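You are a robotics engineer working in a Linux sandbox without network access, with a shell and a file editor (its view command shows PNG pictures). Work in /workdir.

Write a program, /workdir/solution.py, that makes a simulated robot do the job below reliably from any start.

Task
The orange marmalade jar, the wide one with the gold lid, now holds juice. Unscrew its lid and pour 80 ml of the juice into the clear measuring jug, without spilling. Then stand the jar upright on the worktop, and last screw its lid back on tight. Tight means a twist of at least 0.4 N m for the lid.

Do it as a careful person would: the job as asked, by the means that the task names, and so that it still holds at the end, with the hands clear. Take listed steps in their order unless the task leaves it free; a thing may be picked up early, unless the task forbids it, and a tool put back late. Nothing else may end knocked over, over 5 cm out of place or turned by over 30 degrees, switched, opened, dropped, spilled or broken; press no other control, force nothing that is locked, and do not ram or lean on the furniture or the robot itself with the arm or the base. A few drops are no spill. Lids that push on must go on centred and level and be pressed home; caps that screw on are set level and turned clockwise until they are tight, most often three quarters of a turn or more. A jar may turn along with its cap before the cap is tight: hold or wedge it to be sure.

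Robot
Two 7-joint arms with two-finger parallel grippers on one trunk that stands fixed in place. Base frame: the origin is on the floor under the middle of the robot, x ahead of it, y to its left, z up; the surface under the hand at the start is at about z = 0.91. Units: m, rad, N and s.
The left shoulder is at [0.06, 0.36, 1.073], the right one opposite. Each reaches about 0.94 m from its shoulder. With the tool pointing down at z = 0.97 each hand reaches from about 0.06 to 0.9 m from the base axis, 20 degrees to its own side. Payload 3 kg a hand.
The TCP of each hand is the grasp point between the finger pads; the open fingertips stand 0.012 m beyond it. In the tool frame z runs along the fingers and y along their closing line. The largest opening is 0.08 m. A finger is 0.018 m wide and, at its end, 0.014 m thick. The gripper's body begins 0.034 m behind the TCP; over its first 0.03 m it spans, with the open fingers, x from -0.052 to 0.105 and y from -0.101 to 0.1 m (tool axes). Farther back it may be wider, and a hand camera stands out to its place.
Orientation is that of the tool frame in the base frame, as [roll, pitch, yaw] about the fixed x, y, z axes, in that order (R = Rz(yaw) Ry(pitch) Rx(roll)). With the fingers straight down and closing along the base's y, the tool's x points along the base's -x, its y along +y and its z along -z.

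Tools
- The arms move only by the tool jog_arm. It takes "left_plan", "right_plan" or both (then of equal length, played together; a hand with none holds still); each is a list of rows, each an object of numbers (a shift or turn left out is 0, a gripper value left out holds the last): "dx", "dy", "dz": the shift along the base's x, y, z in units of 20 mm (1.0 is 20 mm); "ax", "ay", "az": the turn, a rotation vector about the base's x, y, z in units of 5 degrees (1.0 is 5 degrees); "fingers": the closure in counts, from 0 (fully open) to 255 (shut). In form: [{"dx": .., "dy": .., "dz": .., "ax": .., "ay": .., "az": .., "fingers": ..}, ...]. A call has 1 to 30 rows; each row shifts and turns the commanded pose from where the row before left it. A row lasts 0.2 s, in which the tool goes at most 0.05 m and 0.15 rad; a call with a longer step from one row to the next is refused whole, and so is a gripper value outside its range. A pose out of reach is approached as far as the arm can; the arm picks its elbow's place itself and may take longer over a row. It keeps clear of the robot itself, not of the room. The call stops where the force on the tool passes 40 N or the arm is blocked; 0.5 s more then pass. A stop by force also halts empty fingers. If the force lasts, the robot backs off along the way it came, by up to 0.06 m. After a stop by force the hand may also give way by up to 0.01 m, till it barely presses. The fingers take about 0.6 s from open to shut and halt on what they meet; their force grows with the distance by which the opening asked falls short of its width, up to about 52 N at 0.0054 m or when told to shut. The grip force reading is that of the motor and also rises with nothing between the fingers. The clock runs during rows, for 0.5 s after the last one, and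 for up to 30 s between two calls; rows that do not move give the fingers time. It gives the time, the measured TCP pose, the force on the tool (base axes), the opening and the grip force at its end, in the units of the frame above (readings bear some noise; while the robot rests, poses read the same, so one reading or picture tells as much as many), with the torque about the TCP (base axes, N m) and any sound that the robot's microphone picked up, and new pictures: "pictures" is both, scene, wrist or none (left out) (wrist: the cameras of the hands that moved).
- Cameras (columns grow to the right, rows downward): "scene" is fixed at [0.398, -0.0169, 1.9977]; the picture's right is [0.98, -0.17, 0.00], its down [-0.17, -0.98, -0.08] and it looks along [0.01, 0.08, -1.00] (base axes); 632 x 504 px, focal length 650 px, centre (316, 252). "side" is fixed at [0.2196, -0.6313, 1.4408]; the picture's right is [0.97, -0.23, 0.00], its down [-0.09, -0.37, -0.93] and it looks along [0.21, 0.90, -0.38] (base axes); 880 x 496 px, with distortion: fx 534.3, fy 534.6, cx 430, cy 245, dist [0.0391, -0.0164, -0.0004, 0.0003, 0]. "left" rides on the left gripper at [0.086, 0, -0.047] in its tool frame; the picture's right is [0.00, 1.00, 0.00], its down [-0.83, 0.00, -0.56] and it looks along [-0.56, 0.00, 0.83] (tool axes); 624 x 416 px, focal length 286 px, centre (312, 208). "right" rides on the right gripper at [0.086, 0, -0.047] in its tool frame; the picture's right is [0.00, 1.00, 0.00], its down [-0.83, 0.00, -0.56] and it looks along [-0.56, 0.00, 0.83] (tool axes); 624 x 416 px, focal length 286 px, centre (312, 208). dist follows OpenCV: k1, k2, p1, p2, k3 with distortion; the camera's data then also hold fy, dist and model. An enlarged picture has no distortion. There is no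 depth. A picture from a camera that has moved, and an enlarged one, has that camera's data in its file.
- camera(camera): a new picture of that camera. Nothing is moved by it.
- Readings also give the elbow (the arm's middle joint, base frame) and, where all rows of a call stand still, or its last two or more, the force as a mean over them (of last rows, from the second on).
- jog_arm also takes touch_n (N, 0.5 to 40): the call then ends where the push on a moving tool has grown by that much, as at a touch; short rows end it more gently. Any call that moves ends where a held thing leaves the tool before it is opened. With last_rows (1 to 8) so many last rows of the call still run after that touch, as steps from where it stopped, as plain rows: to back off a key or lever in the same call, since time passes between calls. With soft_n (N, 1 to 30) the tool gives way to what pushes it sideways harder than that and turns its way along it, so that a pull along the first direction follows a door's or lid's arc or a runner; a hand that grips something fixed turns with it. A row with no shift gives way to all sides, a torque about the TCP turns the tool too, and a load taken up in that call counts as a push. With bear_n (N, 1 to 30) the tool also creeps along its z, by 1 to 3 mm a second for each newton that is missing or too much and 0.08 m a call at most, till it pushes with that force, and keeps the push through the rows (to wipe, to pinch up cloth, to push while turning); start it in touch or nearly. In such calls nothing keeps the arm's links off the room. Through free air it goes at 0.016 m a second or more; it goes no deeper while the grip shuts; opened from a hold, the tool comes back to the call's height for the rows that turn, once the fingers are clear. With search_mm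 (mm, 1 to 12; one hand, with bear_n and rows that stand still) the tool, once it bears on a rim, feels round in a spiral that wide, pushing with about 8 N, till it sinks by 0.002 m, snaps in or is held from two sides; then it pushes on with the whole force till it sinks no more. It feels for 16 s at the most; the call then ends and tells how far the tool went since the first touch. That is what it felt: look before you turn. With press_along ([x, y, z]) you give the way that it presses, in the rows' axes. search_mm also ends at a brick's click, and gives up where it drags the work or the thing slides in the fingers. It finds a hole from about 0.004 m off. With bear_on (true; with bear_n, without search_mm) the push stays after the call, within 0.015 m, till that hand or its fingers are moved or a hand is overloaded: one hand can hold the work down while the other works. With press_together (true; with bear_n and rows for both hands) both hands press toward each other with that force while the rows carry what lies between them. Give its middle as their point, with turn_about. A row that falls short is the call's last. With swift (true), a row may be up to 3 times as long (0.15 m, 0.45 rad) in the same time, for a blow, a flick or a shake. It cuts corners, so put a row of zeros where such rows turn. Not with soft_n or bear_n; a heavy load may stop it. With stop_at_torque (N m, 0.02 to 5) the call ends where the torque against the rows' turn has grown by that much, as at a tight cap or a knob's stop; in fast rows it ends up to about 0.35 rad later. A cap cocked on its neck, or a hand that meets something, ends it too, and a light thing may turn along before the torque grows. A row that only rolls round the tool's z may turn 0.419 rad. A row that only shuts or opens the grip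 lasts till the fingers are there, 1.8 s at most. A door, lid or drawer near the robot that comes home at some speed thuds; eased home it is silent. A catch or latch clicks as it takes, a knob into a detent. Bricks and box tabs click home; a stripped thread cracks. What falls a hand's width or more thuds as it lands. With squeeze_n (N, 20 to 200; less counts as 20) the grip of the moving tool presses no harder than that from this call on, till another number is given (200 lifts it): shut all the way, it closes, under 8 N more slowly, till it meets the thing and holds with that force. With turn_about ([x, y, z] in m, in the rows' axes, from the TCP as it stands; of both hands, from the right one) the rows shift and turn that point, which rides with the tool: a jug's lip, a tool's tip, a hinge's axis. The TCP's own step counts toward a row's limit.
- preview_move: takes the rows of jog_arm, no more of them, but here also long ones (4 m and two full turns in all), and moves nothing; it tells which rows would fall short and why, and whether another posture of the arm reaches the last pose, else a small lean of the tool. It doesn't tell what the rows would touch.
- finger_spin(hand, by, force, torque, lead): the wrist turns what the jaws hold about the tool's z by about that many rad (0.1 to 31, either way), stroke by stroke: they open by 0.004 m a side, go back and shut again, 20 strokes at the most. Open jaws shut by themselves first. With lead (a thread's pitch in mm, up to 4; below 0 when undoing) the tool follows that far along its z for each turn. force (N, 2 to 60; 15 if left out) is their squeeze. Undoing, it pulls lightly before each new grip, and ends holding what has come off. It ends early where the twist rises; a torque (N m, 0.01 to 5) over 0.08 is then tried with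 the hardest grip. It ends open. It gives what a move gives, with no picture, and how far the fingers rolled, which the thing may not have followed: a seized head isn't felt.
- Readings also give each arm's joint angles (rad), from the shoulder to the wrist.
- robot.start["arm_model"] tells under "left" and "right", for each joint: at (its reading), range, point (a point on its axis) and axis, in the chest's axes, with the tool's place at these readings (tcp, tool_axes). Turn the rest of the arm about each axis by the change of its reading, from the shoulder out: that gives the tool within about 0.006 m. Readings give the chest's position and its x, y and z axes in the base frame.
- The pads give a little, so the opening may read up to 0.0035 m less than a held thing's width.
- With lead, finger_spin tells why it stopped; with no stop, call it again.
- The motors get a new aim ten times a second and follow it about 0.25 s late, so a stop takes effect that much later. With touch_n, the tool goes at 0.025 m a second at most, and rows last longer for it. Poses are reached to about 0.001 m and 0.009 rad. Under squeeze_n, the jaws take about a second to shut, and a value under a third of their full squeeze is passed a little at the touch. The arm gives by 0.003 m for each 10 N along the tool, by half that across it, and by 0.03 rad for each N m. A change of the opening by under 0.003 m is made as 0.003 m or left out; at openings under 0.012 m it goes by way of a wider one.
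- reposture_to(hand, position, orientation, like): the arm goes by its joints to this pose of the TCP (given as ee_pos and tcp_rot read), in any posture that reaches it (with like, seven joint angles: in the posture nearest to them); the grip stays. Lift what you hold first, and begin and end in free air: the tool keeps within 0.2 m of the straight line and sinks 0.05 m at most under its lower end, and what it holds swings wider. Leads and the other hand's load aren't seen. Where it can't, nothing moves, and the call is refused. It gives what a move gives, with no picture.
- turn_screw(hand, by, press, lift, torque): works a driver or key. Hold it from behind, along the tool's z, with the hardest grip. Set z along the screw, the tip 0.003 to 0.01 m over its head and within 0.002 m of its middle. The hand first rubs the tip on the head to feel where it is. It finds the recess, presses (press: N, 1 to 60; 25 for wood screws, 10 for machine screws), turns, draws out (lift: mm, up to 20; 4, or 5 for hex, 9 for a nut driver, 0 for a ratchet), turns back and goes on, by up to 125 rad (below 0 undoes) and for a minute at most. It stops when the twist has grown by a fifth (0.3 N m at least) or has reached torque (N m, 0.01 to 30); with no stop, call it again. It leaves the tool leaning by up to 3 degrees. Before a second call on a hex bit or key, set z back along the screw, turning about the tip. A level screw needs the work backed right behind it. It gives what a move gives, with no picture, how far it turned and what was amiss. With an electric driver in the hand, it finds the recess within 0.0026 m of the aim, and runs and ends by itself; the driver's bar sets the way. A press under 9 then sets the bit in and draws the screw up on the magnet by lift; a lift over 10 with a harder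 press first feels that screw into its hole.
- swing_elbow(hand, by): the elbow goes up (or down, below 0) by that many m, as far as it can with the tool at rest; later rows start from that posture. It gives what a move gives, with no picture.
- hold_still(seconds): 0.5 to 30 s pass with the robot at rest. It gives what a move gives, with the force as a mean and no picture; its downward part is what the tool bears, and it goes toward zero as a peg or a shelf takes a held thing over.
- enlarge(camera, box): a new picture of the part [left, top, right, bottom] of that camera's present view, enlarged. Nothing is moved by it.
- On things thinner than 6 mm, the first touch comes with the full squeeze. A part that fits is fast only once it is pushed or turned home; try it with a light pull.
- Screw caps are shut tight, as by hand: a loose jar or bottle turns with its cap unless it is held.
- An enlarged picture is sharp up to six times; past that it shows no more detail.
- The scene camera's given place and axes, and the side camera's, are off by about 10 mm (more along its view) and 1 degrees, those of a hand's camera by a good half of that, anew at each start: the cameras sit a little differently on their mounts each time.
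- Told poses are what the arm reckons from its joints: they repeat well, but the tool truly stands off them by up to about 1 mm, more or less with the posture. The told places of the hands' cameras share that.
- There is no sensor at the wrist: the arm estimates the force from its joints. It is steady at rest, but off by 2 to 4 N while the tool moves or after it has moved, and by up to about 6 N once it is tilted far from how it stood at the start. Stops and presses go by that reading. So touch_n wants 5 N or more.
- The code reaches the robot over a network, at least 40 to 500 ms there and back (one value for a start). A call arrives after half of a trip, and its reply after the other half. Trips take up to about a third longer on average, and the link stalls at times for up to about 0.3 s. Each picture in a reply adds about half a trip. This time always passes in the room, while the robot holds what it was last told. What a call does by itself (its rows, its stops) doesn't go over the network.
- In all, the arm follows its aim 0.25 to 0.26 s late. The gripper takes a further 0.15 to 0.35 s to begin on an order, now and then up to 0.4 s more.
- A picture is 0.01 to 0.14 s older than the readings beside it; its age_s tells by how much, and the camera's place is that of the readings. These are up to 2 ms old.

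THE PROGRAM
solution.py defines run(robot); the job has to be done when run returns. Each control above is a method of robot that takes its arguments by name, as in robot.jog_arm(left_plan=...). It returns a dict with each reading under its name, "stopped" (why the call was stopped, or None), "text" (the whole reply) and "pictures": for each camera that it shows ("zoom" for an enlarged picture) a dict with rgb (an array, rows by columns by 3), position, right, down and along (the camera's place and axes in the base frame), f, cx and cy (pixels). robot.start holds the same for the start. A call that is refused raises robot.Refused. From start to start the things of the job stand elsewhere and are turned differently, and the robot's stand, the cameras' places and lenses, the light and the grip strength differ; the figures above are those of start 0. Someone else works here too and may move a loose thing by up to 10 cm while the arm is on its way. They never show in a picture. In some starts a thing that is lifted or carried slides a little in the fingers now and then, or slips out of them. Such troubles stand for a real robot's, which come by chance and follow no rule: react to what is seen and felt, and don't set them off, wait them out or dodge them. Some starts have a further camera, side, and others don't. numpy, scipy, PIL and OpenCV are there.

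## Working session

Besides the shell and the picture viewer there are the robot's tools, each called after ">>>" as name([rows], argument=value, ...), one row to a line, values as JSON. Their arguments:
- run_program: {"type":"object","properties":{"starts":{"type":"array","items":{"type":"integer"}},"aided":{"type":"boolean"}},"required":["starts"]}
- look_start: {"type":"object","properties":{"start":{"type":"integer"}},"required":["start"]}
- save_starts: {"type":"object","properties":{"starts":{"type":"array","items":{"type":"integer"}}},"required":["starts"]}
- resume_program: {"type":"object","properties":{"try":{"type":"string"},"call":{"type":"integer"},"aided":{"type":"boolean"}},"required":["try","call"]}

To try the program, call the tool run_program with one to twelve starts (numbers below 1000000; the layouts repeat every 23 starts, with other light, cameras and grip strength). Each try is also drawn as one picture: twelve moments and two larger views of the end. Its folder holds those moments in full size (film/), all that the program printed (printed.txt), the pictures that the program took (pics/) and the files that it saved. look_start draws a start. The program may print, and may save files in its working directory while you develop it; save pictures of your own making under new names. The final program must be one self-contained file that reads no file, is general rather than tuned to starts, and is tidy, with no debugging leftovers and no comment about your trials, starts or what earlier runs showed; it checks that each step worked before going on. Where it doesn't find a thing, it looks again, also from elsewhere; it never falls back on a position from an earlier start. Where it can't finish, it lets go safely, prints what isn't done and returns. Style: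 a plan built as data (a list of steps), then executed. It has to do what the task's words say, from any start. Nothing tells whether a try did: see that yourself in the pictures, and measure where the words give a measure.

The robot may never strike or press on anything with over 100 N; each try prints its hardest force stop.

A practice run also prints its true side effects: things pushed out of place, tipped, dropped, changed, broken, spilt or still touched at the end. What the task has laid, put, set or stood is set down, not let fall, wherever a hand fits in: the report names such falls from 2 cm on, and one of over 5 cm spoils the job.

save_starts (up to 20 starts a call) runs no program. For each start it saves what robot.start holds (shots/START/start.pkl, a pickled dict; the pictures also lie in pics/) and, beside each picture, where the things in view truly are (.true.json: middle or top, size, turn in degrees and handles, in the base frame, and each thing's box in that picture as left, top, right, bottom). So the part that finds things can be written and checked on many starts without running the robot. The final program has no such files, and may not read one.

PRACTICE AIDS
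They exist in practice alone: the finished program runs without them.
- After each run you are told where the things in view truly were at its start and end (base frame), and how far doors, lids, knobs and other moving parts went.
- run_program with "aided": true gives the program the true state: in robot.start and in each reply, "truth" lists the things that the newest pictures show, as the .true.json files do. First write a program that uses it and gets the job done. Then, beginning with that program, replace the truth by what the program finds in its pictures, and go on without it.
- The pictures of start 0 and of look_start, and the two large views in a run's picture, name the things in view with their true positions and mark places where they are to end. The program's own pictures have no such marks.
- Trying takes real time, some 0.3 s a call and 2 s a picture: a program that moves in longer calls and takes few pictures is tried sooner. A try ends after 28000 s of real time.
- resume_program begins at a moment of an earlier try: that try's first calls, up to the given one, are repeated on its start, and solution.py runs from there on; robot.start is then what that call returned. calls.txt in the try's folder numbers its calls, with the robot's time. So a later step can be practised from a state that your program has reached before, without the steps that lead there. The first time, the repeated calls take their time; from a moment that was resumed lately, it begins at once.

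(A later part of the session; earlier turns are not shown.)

```bash
cd /workdir; cat src/a_head.py src/b_vision.py
```

```text
"""Unscrew the marmalade jar, pour 80 ml into the measuring jug, stand the jar down and shut it.

The left hand holds the jar from the side and pours; the right hand works the lid from above.
Everything is found with the hand cameras, whose mounts are first measured from the finger pads.
"""
import math
import warnings

import cv2
import numpy as np
from scipy import ndimage
from scipy.optimize import least_squares
from scipy.spatial.transform import Rotation

warnings.filterwarnings('ignore', 'Gimbal lock')

WANTED_ML = 80.0
TIGHT_NM = 0.4

# Sizes of the things, in m. Heights count from the worktop.
WORKTOP = 0.91
JAR_RADIUS, JAR_HEIGHT, SHUT_HEIGHT = 0.036, 0.103, 0.106
LID_HEIGHT = 0.014
LID_RINGS = ((0.0295, -0.003), (0.0303, -0.0138), (0.027, -0.0002))   # radius, and height from the lid's top
RIM_RADIUS, RIM_BEAD = 0.0262, 0.001     # the jar's rim is a ring of glass with a round section
RIM_HEIGHT = JAR_HEIGHT - RIM_BEAD
BAND_RADIUS, BAND_DEPTH = 0.029, 0.0197  # where the glass bends out to the shoulder, under the rim
BORE = ((0.0, 0.013, 0.026, 0.097, 0.099), (0.0252, 0.0252, 0.035, 0.035, 0.033))   # depth under the rim, radius
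JUICE_RADIUS = 0.033                     # the juice's edge shows a little inside the wall
JUG_RIM, JUG_FOOT, JUG_HEIGHT, JUG_WITH_HANDLE = 0.059, 0.045, 0.145, 0.103
CLUTTER_HEIGHT = 0.125

UP = np.array([0.0, 0.0, 1.0])
LEVEL = np.array([[0.0, 0.0, 1.0], [0.0, -1.0, 0.0], [1.0, 0.0, 0.0]])   # tool axes, fingers ahead, camera on top


class Trouble(Exception):
    """A step did not work."""


# ---------------------------------------------------------------- geometry

def turned(vector):
    return Rotation.from_rotvec(vector).as_matrix()


def turn_between(first, second):
    """The rotation vector, in base axes, that takes the first axes to the second."""
    return Rotation.from_matrix(second @ np.swapaxes(first, -1, -2)).as_rotvec()


def level_tool(yaw, pitch=0.0):
    """Tool axes with the fingers along yaw, dipped by pitch, and the camera on top."""
    yaw, pitch = (np.asarray(a, float)[..., None] for a in (yaw, pitch))
    return turned(yaw * UP) @ turned(pitch * [0, 1, 0]) @ LEVEL


def down_tool(yaw, lean=0.0):
    """Tool axes with the fingers down and the camera looking towards yaw."""
    return level_tool(np.add(yaw, math.pi), math.pi / 2 - lean)


def heading(yaw):
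    return np.stack([np.cos(yaw), np.sin(yaw), np.zeros_like(yaw)], -1)


def above(spot, height):
    """The point at a height over a spot (x, y) of the worktop."""
    spot = np.asarray(spot, float)[..., :2]
    return np.concatenate([spot, np.full_like(spot[..., :1], WORKTOP + height)], -1)


def ring(radius, height=0.0, count=72):
    return radius * heading(np.arange(count) * 2 * math.pi / count) + height * UP


def length(vectors):
    return np.linalg.norm(vectors, axis=-1)


def juice_below(drop, tilt):
    """The ml in a jar at that tilt whose surface lies by drop lower than the middle of the rim."""
    step = BORE[0][-1] / 1000
    depth = (np.arange(1000) + 0.5) * step
    radius = np.interp(depth, *BORE)
    chord = np.clip((drop - depth * math.cos(tilt)) / (radius * max(math.sin(tilt), 1e-6)), -1, 1)
    return 1e6 * step * np.sum(radius ** 2 * (np.arccos(chord) - chord * np.sqrt(1 - chord ** 2)))


def tilt_that_keeps(ml):
    """The tilt at which so much juice stays in the jar, level with its lip."""
    tilts = np.radians(np.arange(100.0, 10.0, -1.0))
    return float(np.interp(ml, [juice_below(RIM_RADIUS * math.sin(tilt), tilt) for tilt in tilts], tilts))


def tilt_for_gauging(ml):
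    """The tilt that brings so much juice well into view on the jar's far wall, yet not up to its shoulder."""
    radius = max(BORE[1])
    level = BORE[0][-1] - 1e-6 * ml / (math.pi * radius ** 2)
    return math.atan(np.clip((level - 0.035) / radius, 0.1, 0.9))

# ---------------------------------------------------------------- pictures

CAMERA_AT = np.array([0.086, 0.0, -0.0473])
CAMERA_AXES = Rotation.from_matrix([[0, -0.827, -0.562], [1, 0, 0], [0, -0.562, 0.827]]).as_matrix()
WIDER_RIM = np.array([-0.00028, 0.0, 0.00052, 0.02])   # a change of seat that only widens the rim's picture
CELL = 0.002
DBG = []
CELLS = np.dstack(np.meshgrid(np.arange(0.1, 0.9, CELL), np.arange(-0.6, 0.8, CELL), indexing='ij'))


class View:
    """A picture of a hand's camera, with the tool's pose and the error of the camera's mount."""

    def __init__(self, picture, tcp, tool, mount):
        self.rgb = picture['rgb'].astype(np.float32)
        self.grey = np.log(self.rgb.mean(axis=2) + 8)
        self.f, self.centre = picture['f'], np.array([picture['cx'], picture['cy']]) - 0.5
        self.tcp, self.tool = tcp, tool
        self.set_mount(mount)

    def set_mount(self, mount):
        self.place = self.tcp + self.tool @ (CAMERA_AT + CAMERA_AXES @ mount[:3])
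        self.axes = self.tool @ CAMERA_AXES @ turned(mount[3:])

    def project(self, points):
        seen = (points - self.place) @ self.axes
        return self.f * seen[..., :2] / np.maximum(seen[..., 2:], 1e-3) + self.centre

    def chart(self, image, height):
        """An image of this view as a map of the level at that height."""
        return sample(image, self.project(above(CELLS, height)))

    def balanced(self):
        """Red, green and blue, with the colour cast of the pale surfaces taken out."""
        pixels = self.rgb[::4, ::4].reshape(-1, 3)
        pale = (pixels.min(axis=1) > 0.7 * pixels.max(axis=1)) & (pixels[:, 1] >= np.median(pixels[:, 1]))
        white = np.median(pixels[pale], axis=0) if pale.any() else np.full(3, 128.0)
        return np.moveaxis(self.rgb / white, 2, 0).astype(np.float32)

    def gold(self):
        """From 0 to 1: yellow, but not as red as the juice; white glints within count too."""
        red, green, blue = self.balanced()
        yellow = (green - blue) / (green + blue + 0.1)
        orange = (red - green) / (green - blue + 0.05).clip(0.05)
        gold = (5 * yellow).clip(0, 1) * (4 * (0.75 - orange)).clip(0, 1)
        return np.maximum(gold, ndimage.binary_erosion(ndimage.binary_fill_holes(gold > 0.5), iterations=2))


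def sample(image, pixels):
    """An image's values at an (n x m) array of places; nan outside it."""
    places = np.clip(pixels, -1e4, 1e4).astype(np.float32)
    return cv2.remap(image, places, None, cv2.INTER_LINEAR, borderValue=(np.nan,) * 3)


def blurred(image, sigma):
    return cv2.GaussianBlur(image, (0, 0), sigma)


def edge_scores(image, outlines, reach):
    """For each outline (pixels and normals), how much the image rises across it."""
    pixels, normals = (np.array(part) for part in zip(*outlines))
    image = blurred(image, 0.5 * reach)
    rise = sample(image, pixels + reach * normals) - sample(image, pixels - reach * normals)
    return np.nan_to_num(rise).clip(-0.2, 0.3).mean(axis=1)


def fit_edges(image, outline, guess, spread, reaches, least):
    """Fit the numbers of a shape so that its outline lies on the image's edges.

    outline(numbers) gives pixels and the normals along which the image rises there. spread tells
    how far the numbers may stray from the guess, reaches how far to look in each round (pixels).
    Returns the numbers and the share of the outline that lies on an edge.
    """
    numbers = guess = np.array(guess, float)
    image = blurred(image, 0.8)
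    for reach in reaches:
        pixels, normals = outline(numbers)
        steps = np.arange(-reach - 1, reach + 1.1, 0.5)
        lines = sample(image, pixels[:, None] + steps[:, None] * normals[:, None])
        slope, steps = np.nan_to_num(lines[:, 2:] - lines[:, :-2]), steps[1:-1]
        best = (slope * (1 - 0.5 * (steps / (reach + 1)) ** 2))[:, 1:-1].argmax(axis=1) + 1
        before, peak, after = (slope[np.arange(len(best)), best + k] for k in (-1, 0, 1))
        fine = 0.25 * np.clip((after - before) / np.maximum(2 * peak - before - after, 1e-9), -2, 2)
        edges, seen = pixels + (steps[best] + fine)[:, None] * normals, peak > least

        def misses(trial):
            return ((outline(trial)[0] - edges) * normals).sum(axis=1)

        def cost(trial):
            miss, soft = misses(trial)[seen], 0.25 * reach
            return np.r_[np.sign(miss) * soft * np.sqrt(np.log1p((miss / soft) ** 2)), (trial - guess) / spread]

        numbers = least_squares(cost, numbers, x_scale=spread, max_nfev=15).x
    return numbers, np.mean(seen & (abs(misses(numbers)) < 0.6 * reach))


def pad_edges(width):
    """Points on the edges of the dark finger pads, the edges' directions, and the ways out."""
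    side, tip, root, outer, inner, back = 0.00866, 0.012, -0.00354, 0.00926, -0.00011, 0.00802
    edges = np.array([
        [(side, 0.002, tip), (side, outer - 0.002, tip), (0, 0, 1)],
        [(side, outer, tip - 0.003), (side, outer, root + 0.004), (0, 1, 0)],
        [(side - 0.002, back, root), (0.003 - side, back, root), (0, 1, 0)],
        [(-side, outer - 0.002, root), (-side, 0.002, root), (-1, 0, 0)],
        [(-side, inner, root + 0.001), (-side, inner, root + 0.007), (0, -1, 0)]])
    start, end, out = np.repeat(edges, 8, axis=0).transpose(1, 0, 2)
    points = start + np.tile(np.linspace(0, 1, 8), 5)[:, None] * (end - start) + [0, width / 2, 0]
    return [np.vstack([part, part * [1, -1, 1]]) for part in (points, end - start, out)]


def measure_mount(picture, width):
    """How a hand's camera sits off its told place (shift and turn), from the open fingers.

    With it comes the share of the pads' edges, of those within the picture, that fit.
    """
    view = View(picture, np.zeros(3), np.eye(3), np.zeros(6))
    points, along, out = pad_edges(width)

    def outline(mount):
        view.set_mount(mount)
        pixels = view.project(points)
        normals = (view.project(points + 0.01 * along) - pixels)[:, ::-1] * [1, -1]
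        side = np.sign(((view.project(points + 1e-4 * out) - pixels) * normals).sum(axis=1))
        return pixels, normals * (side / length(normals))[:, None]

    def mean_in_picture(values):
        return np.nansum(values, axis=1) / np.isfinite(values).sum(axis=1).clip(0.4 * len(points))

    normals = outline(np.zeros(6))[1]
    slopes = np.dstack(np.gradient(blurred(view.grey, 1.8))[::-1])
    across, deep = np.arange(-0.015, 0.0151, 0.001), np.arange(-0.028, 0.0281, 0.001)
    shifts = np.stack(np.meshgrid(across, across, deep), -1).reshape(-1, 3)
    scores = [mean_in_picture((sample(slopes, view.project(points - (part @ CAMERA_AXES.T)[:, None]))
                               * normals).sum(axis=2).clip(-0.03, 0.08)) for part in np.array_split(shifts, 6)]
    guess = np.r_[shifts[np.concatenate(scores).argmax()], 0, 0, 0]
    mount, share = fit_edges(view.grey, outline, guess, np.repeat([0.01, 0.004], 3), (4, 3, 2), 0.04)
    return mount, share / np.isfinite(sample(view.grey, outline(mount)[0][None])).mean().clip(0.4)


def inward_normals(pixels):
    """The unit normals of a closed convex curve, towards its inside."""
    normals = (np.roll(pixels, -1, 0) - np.roll(pixels, 1, 0))[:, ::-1] * [1, -1]
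    side = np.sign(((pixels.mean(axis=0) - pixels) * normals).sum(axis=1))
    return normals * (side / np.maximum(length(normals), 1e-9))[:, None]


def lid_outline(view, top, axes=np.eye(3)):
    """The silhouette of the lid with the middle of its top there."""
    rings = np.array([view.project(top + ring(*size) @ axes.T) for size in LID_RINGS])
    normals = inward_normals(rings[0])
    return rings[(rings * normals).sum(axis=2).argmin(axis=0), np.arange(len(normals))], normals


def disc(radius):
    steps = np.arange(-round(radius / CELL), round(radius / CELL) + 1) * CELL
    return (np.hypot(*np.meshgrid(steps, steps)) <= radius).astype(np.float32)


def near(spot, within):
    return length(CELLS - spot[:2]) <= within


def best_cell(scores):
    index = np.unravel_index(scores.argmax(), scores.shape)
    return CELLS[index], scores[index]


def clear_best(scores):
    """The best cell, if no other comes near its score; else None."""
    spot, score = best_cell(scores)
    DBG[:] = score, scores[~near(spot, 0.04)].max()
    return spot if score > 1.35 * scores[~near(spot, 0.04)].max() else None


def find_lid(view, height, cells=True):
    """The spot, among the cells, of the gold lid whose top is at that height, with its score; or None."""
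    gold = view.gold()
    chart = np.nan_to_num(view.chart(gold, height - 0.004))
    inner, middle, outer = (cv2.filter2D(chart, -1, disc(r) / disc(r).sum()) for r in (0.028, 0.036, 0.046))
    spot, score = best_cell(cells * (inner - (outer * 0.046 ** 2 - middle * 0.036 ** 2) / (0.046 ** 2 - 0.036 ** 2)))
    reach = max(4.0, 0.004 * view.f / length(above(spot, height) - view.place))
    spot, share = fit_edges(gold, lambda xy: lid_outline(view, above(xy, height)), spot, np.full(2, 0.01),
                            (reach, 3, 2), 0.06)
    DBG[:] = spot, score, share
    return (spot, score) if score > 0.78 and share > 0.45 else None


def locate_lid(view, guess):
    """The middle of the top of a level lid that is close to the camera and near the guess; or None."""
    top, share = fit_edges(view.gold(), lambda top: lid_outline(view, top), guess, np.full(3, 0.005),
                           (20, 10, 5, 3), 0.06)
    DBG[:] = top, share
    return top if share > 0.5 else None


def upward_normals(pixels):
    """The unit normals of an arc that runs across the picture, towards its top."""
    normals = np.gradient(pixels, axis=0)[:, ::-1] * [1, -1]
    return -normals * (np.sign(normals[:, 1]) / length(normals))[:, None]


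def rim_outline(view, top, axes):
    """The open jar's edges as seen from behind: the dark rim's outer one afar, its inner one nearby,
    and the upper one of the dark band that the shoulder makes on the far wall.
    """
    out = ring(1.0, count=90)
    sides = np.r_[np.ones(90), -np.ones(90)]
    out, sides = (part[np.r_[out[:, 0] > -0.25, out[:, 0] < -0.2]] for part in (np.vstack([out, out]), sides))
    middle, along = top + RIM_RADIUS * out @ axes.T, np.cross(UP, out) @ axes.T
    across = np.cross(middle - view.place, along)
    pixels = view.project(middle + RIM_BEAD * across * (sides / length(across))[:, None])
    normals = (view.project(middle + 1e-4 * along) - view.project(middle))[:, ::-1] * [1, -1]
    normals *= (np.sign(((pixels - view.project(middle)) * normals).sum(axis=1)) / length(normals))[:, None]
    band = view.project(top + (BAND_RADIUS * heading(np.linspace(-0.55, 0.55, 24)) - BAND_DEPTH * UP) @ axes.T)
    return np.vstack([pixels, band]), np.vstack([normals, upward_normals(band)])


def jar_pose(tcp, tool, seat):
    """The middle of the rim and the axes of a held jar; seat is (ahead, left, up, pitch) in the hand."""
    return tcp + tool @ LEVEL @ seat[:3], tool @ LEVEL @ turned([0, seat[3], 0])


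def find_seat(view, guess, play):
    """How the open jar sits before the hand (see jar_pose), each number within its play of the guess; or None.

    The glass shows many lines side by side, so fits from several starts compete.
    """
    def outline(seat):
        return rim_outline(view, *jar_pose(view.tcp, view.tool, seat))

    def best_fit(starts, searches=((3, 3), (8, 5, 4, 3))):
        fits = [fit_edges(view.grey, outline, start, np.array([0.003, 0.003, 0.003, 0.02]), reaches, 0.06)
                for start in starts for reaches in searches]
        return fits[edge_scores(view.grey, (outline(seat) for seat, _ in fits), 1.5).argmax()]

    seat, share = best_fit([guess])
    if share < 0.8:
        ranges = [np.linspace(-most, most, min(2 * round(most / step) + 1, 49))
                  for most, step in zip(play, (0.001, 0.001, 0.001, 0.1))]
        starts = guess + np.stack(np.meshgrid(*ranges), -1).reshape(-1, 4)
        scores = edge_scores(view.grey, map(outline, starts), 2.0)
        seat, share = best_fit([seat, *starts[scores.argsort()[-4:]]])
    DBG[:] = seat, share
    if share < 0.58:
        return None
    return best_fit(seat + np.outer(range(4), WIDER_RIM), [(2, 2, 2, 2, 2)])[0]


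def rim_is_at(view, seat):
    """Whether the view shows the held jar still in that seat."""
    score = edge_scores(view.grey, [rim_outline(view, *jar_pose(view.tcp, view.tool, seat))], 2.0)[0]
    debug('still', score)
    return score > 0.07


def juice_outline(view, top, axes, drop):
    """The juice's edge on the jar's far wall, with its surface lying by drop lower than the rim's middle."""
    wall = JUICE_RADIUS * heading(np.radians(np.linspace(-45, 45, 45))) @ axes.T
    pixels = view.project(top + wall - (wall[:, 2:] + drop) / axes[2, 2] * axes[:, 2])
    return pixels, -upward_normals(pixels)


def measure_juice(view, top, axes):
    """The ml in the held jar, from the juice's edge as seen through the mouth; or None.

    The search favours the deepest yellow, as the jug's juice may show through the glass, paler.
    """
    _, green, blue = view.balanced()
    yellow = (green - blue) / (green + blue + 0.1)
    drops = np.arange(0.015, 0.08, 0.0005) * axes[2, 2] - JUICE_RADIUS * axes[2, 0]
    scores = edge_scores(yellow.clip(0) ** 2, (juice_outline(view, top, axes, drop) for drop in drops), 3.0)
    (drop,), share = fit_edges(yellow, lambda fit: juice_outline(view, top, axes, fit[0]), [drops[scores.argmax()]],
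                               np.array([0.005]), (4, 3), 0.03)
    DBG[:] = drop, share
    return juice_below(drop, math.acos(min(axes[2, 2], 1.0))) if share > 0.6 else None


def ring_scores(chart, radius):
    """For each cell, how clearly a lone circular edge of that radius runs round it."""
    dx, dy = np.gradient(chart)
    power = dx * dx + dy * dy
    if np.isnan(power).all():
        return np.zeros_like(chart)
    scale = np.sqrt(cv2.dilate(np.nan_to_num(power), np.ones((9, 9))) + 20 * np.nanmedian(power) + 1e-9)
    dx, dy = np.nan_to_num(dx) / scale, np.nan_to_num(dy) / scale
    total = 0
    for way in heading(np.arange(64) * math.pi / 32)[:, :2].astype(np.float32):
        edge = (abs(dx * way[0] + dy * way[1]) - 2.5 * abs(dy * way[0] - dx * way[1])).clip(0, 0.5)
        on, beside = ([np.roll(edge, np.round((radius / CELL + off) * way).astype(int), (0, 1)) for off in pair]
                      for pair in ((-0.5, 0.5), (-4, 4)))
        total += np.maximum(*on) - 0.5 * sum(beside)
    return cv2.dilate(total / 32, np.ones((3, 3)))


def jug_scores(view, hidden=None):
    """For each cell, how clearly the view shows the jug's faint rim and foot round it.

    Black things, such as loops of cord, are left out, and so is the hull of the hidden points.
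    """
    skipped = cv2.dilate((blurred(view.balanced()[:2].max(axis=0), 0.7) < 0.45).astype(np.uint8), np.ones((5, 5)))
    if hidden is not None:
        cv2.fillConvexPoly(skipped, cv2.convexHull(view.project(hidden).clip(-2000, 2000).astype(np.int32)), 1)
    scores = 0
    for height, radius, weight in ((JUG_HEIGHT - 0.001, JUG_RIM, 1.0), (0.002, JUG_FOOT, 0.5)):
        grey = blurred(view.grey, max(0.8, 0.4 * CELL * view.f / (view.place[2] - WORKTOP - height)))
        grey[skipped > 0] = np.nan
        scores += weight * ring_scores(view.chart(grey, height), radius)
    return scores


def bare_cells(view):
    """The cells where the view shows the bare worktop: its largest smooth, pale stretch."""
    red, green, blue = (np.log(blurred(part, 1.2) + 0.05) for part in view.balanced())
    rough = np.hypot(*np.gradient(green))
    smooth = (rough < max(0.012, 3.5 * np.median(rough))) & (abs(red - blue) < 0.2) & (green > -0.7)
    smooth = ndimage.binary_opening(smooth, iterations=3)
    labels = ndimage.label(view.chart(smooth.astype(np.float32), 0.0) > 0.5)[0]
    largest = labels == np.bincount(labels[labels > 0], minlength=2).argmax()
    return ndimage.binary_closing(largest, iterations=3)
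```

```bash
cd /workdir; cat src/c_plan.py src/d_arm.py
```

```text
# ---------------------------------------------------------------- arms and room

HOLD_HEIGHT = 0.0565                     # the holder's TCP over the worktop
WORK_DEPTH, POUR_DEPTH = 0.0095, 0.0055  # and short of the jar's axis: clear of the lid hand, or deep and safe
ENTRY_BACK, CARRY_UP = 0.055, 0.17
LID_GRIP = 0.0025                        # the lid hand's TCP over the lid's top
SIGHT_BACK, GAUGE_AHEAD = 0.08, 0.06     # the lip's places for seeing the jug, and the juice without it
STROKE = math.radians(90)                # in a longer one the lid hand would meet the holder's camera
HOLD_POSTURE = np.array([-0.05, 0.15, 0.55, 2.1, -1.7, 1.55, -0.9])
HOLDER_REST = above([0.30, 0.36], 0.59), down_tool(0.0)
OPENER_REST = above([0.38, -0.48], 0.39), down_tool(math.pi / 2)
HAND_BALLS = np.array(
    [(0, y, -0.066, 0.034) for y in (-0.07, -0.035, 0, 0.035, 0.07)]
    + [(0, y, z, 0.014) for y in (-0.05, 0.05) for z in (-0.02, 0.0)]
    + [(-0.033, 0, -0.07, 0.02), (0.06, 0, -0.068, 0.012), (0.09, 0, -0.055, 0.018)])


class Chain:
    """An arm's kinematics, from the model that the robot gives. Postures come in batches (n x 7)."""

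    def __init__(self, start, hand):
        model = start['arm_model'][hand]
        axes, origin = np.array(start['chest axes']).T, np.array(start['chest position'])
        self.at = np.array(model['at'])
        self.low, self.high = np.array(model['range']).T
        self.point = np.array(model['point']) @ axes.T + origin
        self.axis = np.array(model['axis']) @ axes.T
        self.axis /= length(self.axis)[:, None]
        self.tcp = axes @ model['tcp'] + origin
        self.tool = Rotation.from_matrix(axes @ np.array(model['tool_axes']).T).as_matrix()

    def bearing(self, spot):
        """The direction from the shoulder to a spot."""
        return np.arctan2(spot[..., 1] - self.point[0, 1], spot[..., 0] - self.point[0, 0])

    def forward(self, joints):
        """The TCP, the tool's axes, and a point and the direction of each joint's axis."""
        count = len(joints)
        turn, shift = np.tile(np.eye(3), (count, 1, 1)), np.zeros((count, 3))
        points, axes = np.empty((count, 7, 3)), np.empty((count, 7, 3))
        for j in range(7):
            points[:, j], axes[:, j] = turn @ self.point[j] + shift, turn @ self.axis[j]
            turn = turn @ turned(np.outer(joints[:, j] - self.at[j], self.axis[j]))
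            shift = points[:, j] - turn @ self.point[j]
        return turn @ self.tcp + shift, turn @ self.tool, points, axes

    def solve(self, joints, tcp, tool):
        """The postures that the arm takes from these to reach the poses, and their joints' least leeway."""
        for _ in range(40):
            now, axes_now, points, axes = self.forward(joints)
            miss = np.hstack([tcp - now, 0.3 * turn_between(axes_now, tool)])
            size = length(miss)
            if size.max() < 1e-3:
                break
            moves = np.concatenate([np.cross(axes, now[:, None] - points), 0.3 * axes], 2)
            miss *= np.minimum(1, 0.1 / (size + 1e-9))[:, None]
            pull = np.linalg.solve(moves.transpose(0, 2, 1) @ moves + 2e-4 * np.eye(6), miss[..., None])
            joints = np.clip(joints + (moves @ pull)[..., 0], self.low, self.high)
        leeway = np.minimum(joints - self.low, self.high - joints).min(axis=1)
        return joints, np.where(size < 3e-3, leeway, -1.0)

    def balls(self, joints):
        """Balls (x, y, z, radius) that cover the arm's links, and those that cover its hand."""
        tcp, tool, points, axes = self.forward(joints)
        shoulder, upper, elbow, wrist, flange = (points[:, j] for j in (0, 2, 3, 4, 6))
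        fore = axes[:, 4] * np.sign(axes[0, 4] @ (elbow[0] - wrist[0]))
        bulge, along = axes[:, 5], tool[:, :, 2]
        links = [(shoulder + share * (upper - shoulder), 0.07) for share in (0.35, 0.7)]
        links += [(shoulder + side * axes[:, 1], 0.065) for side in (-0.07, 0, 0.07)] + [(shoulder - 0.12 * UP, 0.08)]
        links += [(elbow + side * axes[:, 3], 0.065) for side in (-0.05, 0.05)]
        links += [(wrist + back * fore + out * bulge, radius) for back, out, radius in
                  ((0.33, 0, 0.065), (0.24, 0, 0.06), (0.16, 0.05, 0.045), (0.08, 0.08, 0.045),
                   (0, 0.07, 0.06), (0, 0, 0.055))]
        links += [(flange - back * along, 0.05) for back in (0.115, 0.07, 0.025)]
        links = np.stack([np.c_[centre, np.full(len(tcp), radius)] for centre, radius in links], 1)
        hand = np.tile(HAND_BALLS, (len(tcp), 1, 1))
        hand[..., :3] = tcp[:, None] + HAND_BALLS[:, :3] @ tool.transpose(0, 2, 1)
        return links, hand


def gap_between(first, second):
    apart = length(first[:, :, None, :3] - second[:, None, :, :3])
    return (apart - first[:, :, None, 3] - second[:, None, :, 3]).min(axis=(1, 2))


def holding(spot, yaw, back=0.0, up=0.0):
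    """The holder's pose for a jar at a spot."""
    return above(spot, HOLD_HEIGHT + up) - (WORK_DEPTH + back) * heading(yaw), level_tool(yaw)


def standing_seat(depth):
    """How the standing jar sits in a holder that is so far short of its axis."""
    return np.array([depth, 0.0, RIM_HEIGHT - HOLD_HEIGHT, 0.0])


def stroke_tool(yaw, share):
    """The lid hand's axes, facing a holder with that yaw, at a share of an anticlockwise stroke."""
    return down_tool(yaw + math.pi + (share - 0.5) * STROKE)


def pouring(jug, yaw, seat, tilt, back=0.0, up=0.0):
    """The holder's pose with the jar at a tilt, its lip over the jug and its foot just above the jug's rim."""
    tool = level_tool(yaw, tilt - seat[3])
    lip = LEVEL @ (seat[:3] + turned([0, seat[3], 0]) @ [RIM_RADIUS, 0, 0])
    foot = JAR_HEIGHT * max(math.cos(tilt), 0) + 0.01 * math.sin(tilt)
    return above(jug, JUG_HEIGHT + 0.012 + foot + up) - back * heading(yaw) - tool @ lip, tool


class Room:
    """What is free on and over the worktop."""

    def __init__(self, bare, jar, jug):
        self.jug = jug
        xs, ys = CELLS[:, 0, 0], CELLS[0, :, 1]
        self.edge = xs[int(np.median(bare.argmax(axis=0)[bare.any(axis=0)]))]
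        last = len(ys) - 1 - bare[:, ::-1].argmax(axis=1)
        self.wall = max(ys[int(np.percentile(last[bare.any(axis=1)], 60))], jug[1] + JUG_RIM) + 0.01
        free = bare | (CELLS[..., 0] < self.edge + 0.012)
        free |= (length(CELLS - jar) < JAR_RADIUS + 0.025) | (length(CELLS - jug) < JUG_WITH_HANDLE)
        self.clutter = ndimage.distance_transform_edt(~ndimage.binary_opening(~free, iterations=2)) * CELL

    def from_clutter(self, spots):
        index = np.moveaxis((spots[..., :2] - CELLS[0, 0]) / CELL, -1, 0)
        return ndimage.map_coordinates(self.clutter, index, order=1, mode='nearest')

    def footing(self, spots):
        """How far the worktop is clear round these spots."""
        return np.min([self.from_clutter(spots), spots[..., 0] - self.edge,
                       length(spots - self.jug) - JUG_WITH_HANDLE], axis=0)

    def in_plain_view(self, place):
        """The cells that are seen from a place with no other thing in the way."""
        shares = np.array([0.0, 0.5, 1.0]) * 0.1 / (place[2] - WORKTOP)
        return np.all([self.from_clutter(CELLS + share * (place[:2] - CELLS)) > 0.005 for share in shares], axis=0)

    def clear_way(self, start, ends, radius):
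        """Whether a thing can go low over the worktop, straight from a spot to each of the ends."""
        way = start + np.linspace(0, 1, 25)[:, None, None] * (ends - start)
        gaps = np.minimum(self.from_clutter(way), length(way - self.jug) - JUG_WITH_HANDLE) - radius
        return (gaps > np.minimum(gaps[0] - 0.002, 0.02)).all(axis=0)

    def gap(self, balls):
        """The least gap between each set of balls and the things on the worktop or the wall."""
        height = balls[..., 2] - WORKTOP
        from_jug = (length(balls[..., :2] - self.jug) - JUG_WITH_HANDLE).clip(0)
        gaps = np.min([np.hypot(self.from_clutter(balls), (height - CLUTTER_HEIGHT).clip(0)),
                       np.hypot(from_jug, (height - JUG_HEIGHT).clip(0)), self.wall - balls[..., 1]], axis=0)
        return (gaps - balls[..., 3]).min(axis=-1)

    def ease(self, chain, joints, poses, other=None):
        """Follow the poses from a posture: the postures, and how safe they are (1 is ample, 0 touches)."""
        postures, ease = [], np.inf
        for tcp, tool in poses:
            joints, leeway = chain.solve(joints, tcp, tool)
            links, hand = chain.balls(joints)
            ease = np.minimum(ease, np.minimum(leeway / 0.25, self.gap(np.hstack([links, hand])) / 0.03))
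            if other is not None:
                apart = np.minimum(gap_between(links, np.hstack(other)), gap_between(hand, other[0]))
                ease = np.minimum(ease, apart / 0.02)
            postures.append(joints)
        return postures, ease


def spots_round(centre, reach, step):
    offsets = np.arange(-round(reach / step), round(reach / step) + 1) * step
    return centre + np.dstack(np.meshgrid(offsets, offsets)).reshape(-1, 2)


def rank_stations(room, holder, opener, spots, yaw, cost):
    """The spots and holder's yaws at which both hands can work on the jar, the best first.

    With each come the holder's postures over the jar and at it.
    """
    seed = HOLD_POSTURE - np.outer(holder.bearing(spots), np.eye(7)[0])
    resting = opener.solve(opener.at[None], *OPENER_REST)[0]
    entry = [holding(spots, yaw, *way) for way in ((ENTRY_BACK, CARRY_UP), (ENTRY_BACK, 0), (0, 0))]
    (over, _, at), ease = room.ease(holder, seed, entry, opener.balls(resting))
    strokes = [(above(spots, SHUT_HEIGHT + LID_GRIP), stroke_tool(yaw, share)) for share in (0, 0.5, 1)]
    _, opening = room.ease(opener, np.tile(resting, (len(yaw), 1)), strokes, holder.balls(at))
    ease = np.min([ease, opening, (room.footing(spots) - JAR_RADIUS) / 0.025], axis=0)
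    order = (cost - ease.clip(None, 1) - 0.05 * ease.clip(0, 2)).argsort()
    return [(spots[k], yaw[k], over[k], at[k]) for k in order if ease[k] > 0.15]


def plan_pour(room, holder, joints, seat, opener_balls):
    """The holder's best yaw for pouring, coming from a posture with the jar lifted."""
    skews = np.radians(np.arange(30, 111, 5))
    yaw = holder.bearing(room.jug) + skews
    poses = [pouring(room.jug, yaw, seat, math.radians(tilt), back, 0.04) for tilt, back in
             ((0, SIGHT_BACK), (45, SIGHT_BACK), (45, 0), (70, 0), (92, 0), (45, 0), (35, -GAUGE_AHEAD))]
    ease = room.ease(holder, np.tile(joints, (len(yaw), 1)), poses, opener_balls)[1]
    best = (ease.clip(None, 1.2) - 0.2 * abs(skews - math.radians(70))).argmax()
    debug('pour yaw', np.degrees(yaw[best]), ease[best])
    if ease[best] < 0.05:
        raise Trouble('there is no room to pour')
    return yaw[best]


def plan_lid_place(room, opener, joints, spots, cost, jar, holder_balls):
    """The best of the spots for laying down or picking up the lid: the spot and the lid hand's yaw; or None."""
    if len(spots) == 0:
        return None
    yaws = np.radians(np.arange(30, 211, 15))
    spots, cost, yaw = np.repeat(spots, len(yaws), 0), np.repeat(cost, len(yaws)), np.tile(yaws, len(spots))
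    glass = [[[*above(jar, height), JAR_RADIUS + 0.005] for height in (0.025, 0.05, 0.08)]]
    others = np.hstack([*holder_balls, glass])
    poses = [(above(spots, LID_HEIGHT + lift), down_tool(yaw)) for lift in (0.14, 0.07, 0.0)]
    ease = room.ease(opener, np.tile(joints, (len(yaw), 1)), poses, (others, others))[1]
    best = (ease.clip(None, 1.2) - cost - 0.03 * abs(yaw - math.radians(150))).argmax()
    debug('lid place', spots[best], np.degrees(yaw[best]), ease[best])
    return (spots[best], yaw[best]) if ease[best] > 0.15 else None

# ---------------------------------------------------------------- driving an arm

def eased(count):
    """Shares of a way, starting and ending softly."""
    return (1 - np.cos(np.arange(1, count + 1) * math.pi / count)) / 2


class Arm:
    """One arm with its gripper and camera. Both arms share the newest readings."""

    def __init__(self, robot, readings, hand, load_width):
        self.robot, self.readings, self.hand, self.load_width = robot, readings, hand, load_width
        self.chain = Chain(robot.start, hand)
        self.mount = np.zeros(6)
        self.other = None

    tcp = property(lambda self: self.read('ee_pos'))
    tool = property(lambda self: Rotation.from_euler('xyz', self.read('tcp_rot')).as_matrix())
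    joints = property(lambda self: self.read('joint angles'))
    width = property(lambda self: float(self.read('grip_width')))
    force = property(lambda self: self.read('ft_force'))
    twist = property(lambda self: self.read('ft_torque')[2])
    holds = property(lambda self: abs(self.width - self.load_width) < 0.0035 and self.read('grasp_force') > 15)
    height = property(lambda self: self.tcp[2] - WORKTOP)
    dip = property(lambda self: math.atan2(-self.tool[2, 2], self.tool[2, 0]))

    def read(self, name):
        return np.array(self.readings[f'{self.hand}_{name}'], float)

    def call(self, name, **arguments):
        reply = getattr(self.robot, name)(**arguments)
        self.readings.update(reply)
        return reply

    def jog(self, rows, **options):
        """Play rows; returns why they were stopped, or None."""
        for first in range(0, len(rows), 30):
            stopped = self.call('jog_arm', **{f'{self.hand}_plan': rows[first:first + 30]}, **options)['stopped']
            if stopped:
                return stopped
        return None

    def follow(self, poses, **options):
        """Pass through poses, one for each row; returns why it was stopped, or None."""
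        rows, (tcp, tool) = [], (self.tcp, self.tool)
        for next_tcp, next_tool in poses:
            shift, turn = next_tcp - tcp, turn_between(tool, next_tool)
            parts = int(max(length(shift) / 0.048, length(turn) / 0.145)) + 1
            steps = np.r_[shift / 0.02, np.degrees(turn) / 5] / parts
            rows += [dict(zip(('dx', 'dy', 'dz', 'ax', 'ay', 'az'), steps.tolist()))] * parts
            tcp, tool = next_tcp, next_tool
        return self.jog(rows, **options)

    def glide(self, tcp, tool=None, pace=1.0, **options):
        """Go straight to a pose; returns why it was stopped, or None."""
        shift = tcp - self.tcp
        turn = np.zeros(3) if tool is None else turn_between(self.tool, tool)
        count = math.ceil(max(length(shift) / 0.027, length(turn) / 0.085, 1e-6) / pace) + 1
        return self.follow([(self.tcp + share * shift, turned(share * turn) @ self.tool)
                            for share in eased(count)], **options)

    def go(self, tcp, tool=None, pace=1.0, **options):
        """Go straight to a pose, and make sure of being there."""
        tool = self.tool if tool is None else tool
        shares = eased(8)[:, None]
        way = self.tcp + shares * (tcp - self.tcp), turned(shares * turn_between(self.tool, tool)) @ self.tool
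        self.keep_apart(self.chain.solve(np.tile(self.joints, (8, 1)), *way)[0])
        stopped = self.glide(tcp, tool, pace, **options)
        if not stopped and not self.is_at(tcp, tool):
            stopped = self.glide(tcp, tool, pace, **options)
        self.confirm(stopped, tcp, tool)

    def balls(self):
        return self.chain.balls(self.joints[None])

    def keep_apart(self, postures):
        if gap_between(np.hstack(self.chain.balls(postures)), np.hstack(self.other.balls())).min() < -0.008:
            raise Trouble(f'the {self.hand} arm would meet the other one')

    def is_at(self, tcp, tool):
        return length(self.tcp - tcp) < 0.005 and length(turn_between(self.tool, tool)) < 0.04

    def confirm(self, stopped, tcp, tool):
        if stopped or not self.is_at(tcp, tool):
            raise Trouble(f'the {self.hand} hand did not get to {np.round(tcp, 3)} ({stopped or "out of reach"})')

    def pass_through(self, poses):
        """Pass through poses, and make sure of being at the last."""
        self.confirm(self.follow(poses), *poses[-1])

    def swing(self, posture):
        """Go to the pose of a far posture, along the curve that the joints would take."""
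        count = math.ceil(abs(posture - self.joints).max() / 0.05) + 1
        postures = self.joints + eased(count)[:, None] * (posture - self.joints)
        self.keep_apart(postures)
        self.pass_through(list(zip(*self.chain.forward(postures)[:2])))

    def open(self, counts=0):
        self.jog([{'fingers': counts}])

    def grip(self):
        self.jog([{'fingers': 255}])
        if not self.holds:
            raise Trouble(f'the {self.hand} hand has not got hold')

    def sink(self, height):
        """Creep down till the hand touches, which is expected with the TCP at a height. Returns whether it did."""
        z, steps = self.height, []
        while z > height - 0.008:
            steps.append(0.003 if z > height + 0.007 else 0.001)
            z -= steps[-1]
        return bool(self.jog([{'dz': -step / 0.02} for step in steps], touch_n=6))

    def set_down(self, height):
        """Lower what the hand holds till it stands, expecting that with the TCP at a height over the worktop."""
        if self.height > height + 0.03:
            self.go(above(self.tcp, height + 0.025), pace=0.5)
        for _ in range(4):
            before = self.height
            if not self.sink(height) or not self.holds:
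                break
            if self.height < height + 0.003 or self.height > before - 0.0015:
                return
        fault = 'found nothing to set its load on' if self.holds else 'lost its load'
        raise Trouble(f'the {self.hand} hand {fault}')

    def rise(self, height):
        """Go straight up to a height over the worktop, unless the TCP is higher."""
        if self.height < height:
            self.go(above(self.tcp, height), pace=0.5)

    def wait(self, seconds):
        self.call('hold_still', seconds=seconds)

    def picture(self):
        return self.call('camera', camera=self.hand)['pictures'][self.hand]

    def look(self):
        return View(self.picture(), self.tcp, self.tool, self.mount)

    def calibrate(self):
        """Measure the camera's mount from the open fingers."""
        for _ in range(3):
            self.mount, share = measure_mount(self.picture(), self.width)
            if share > 0.55:
                return
            self.go(self.tcp - [0.0, 0.0, 0.02], turned(0.3 * UP) @ self.tool)
        raise Trouble(f'the {self.hand} camera does not show its fingers')
```

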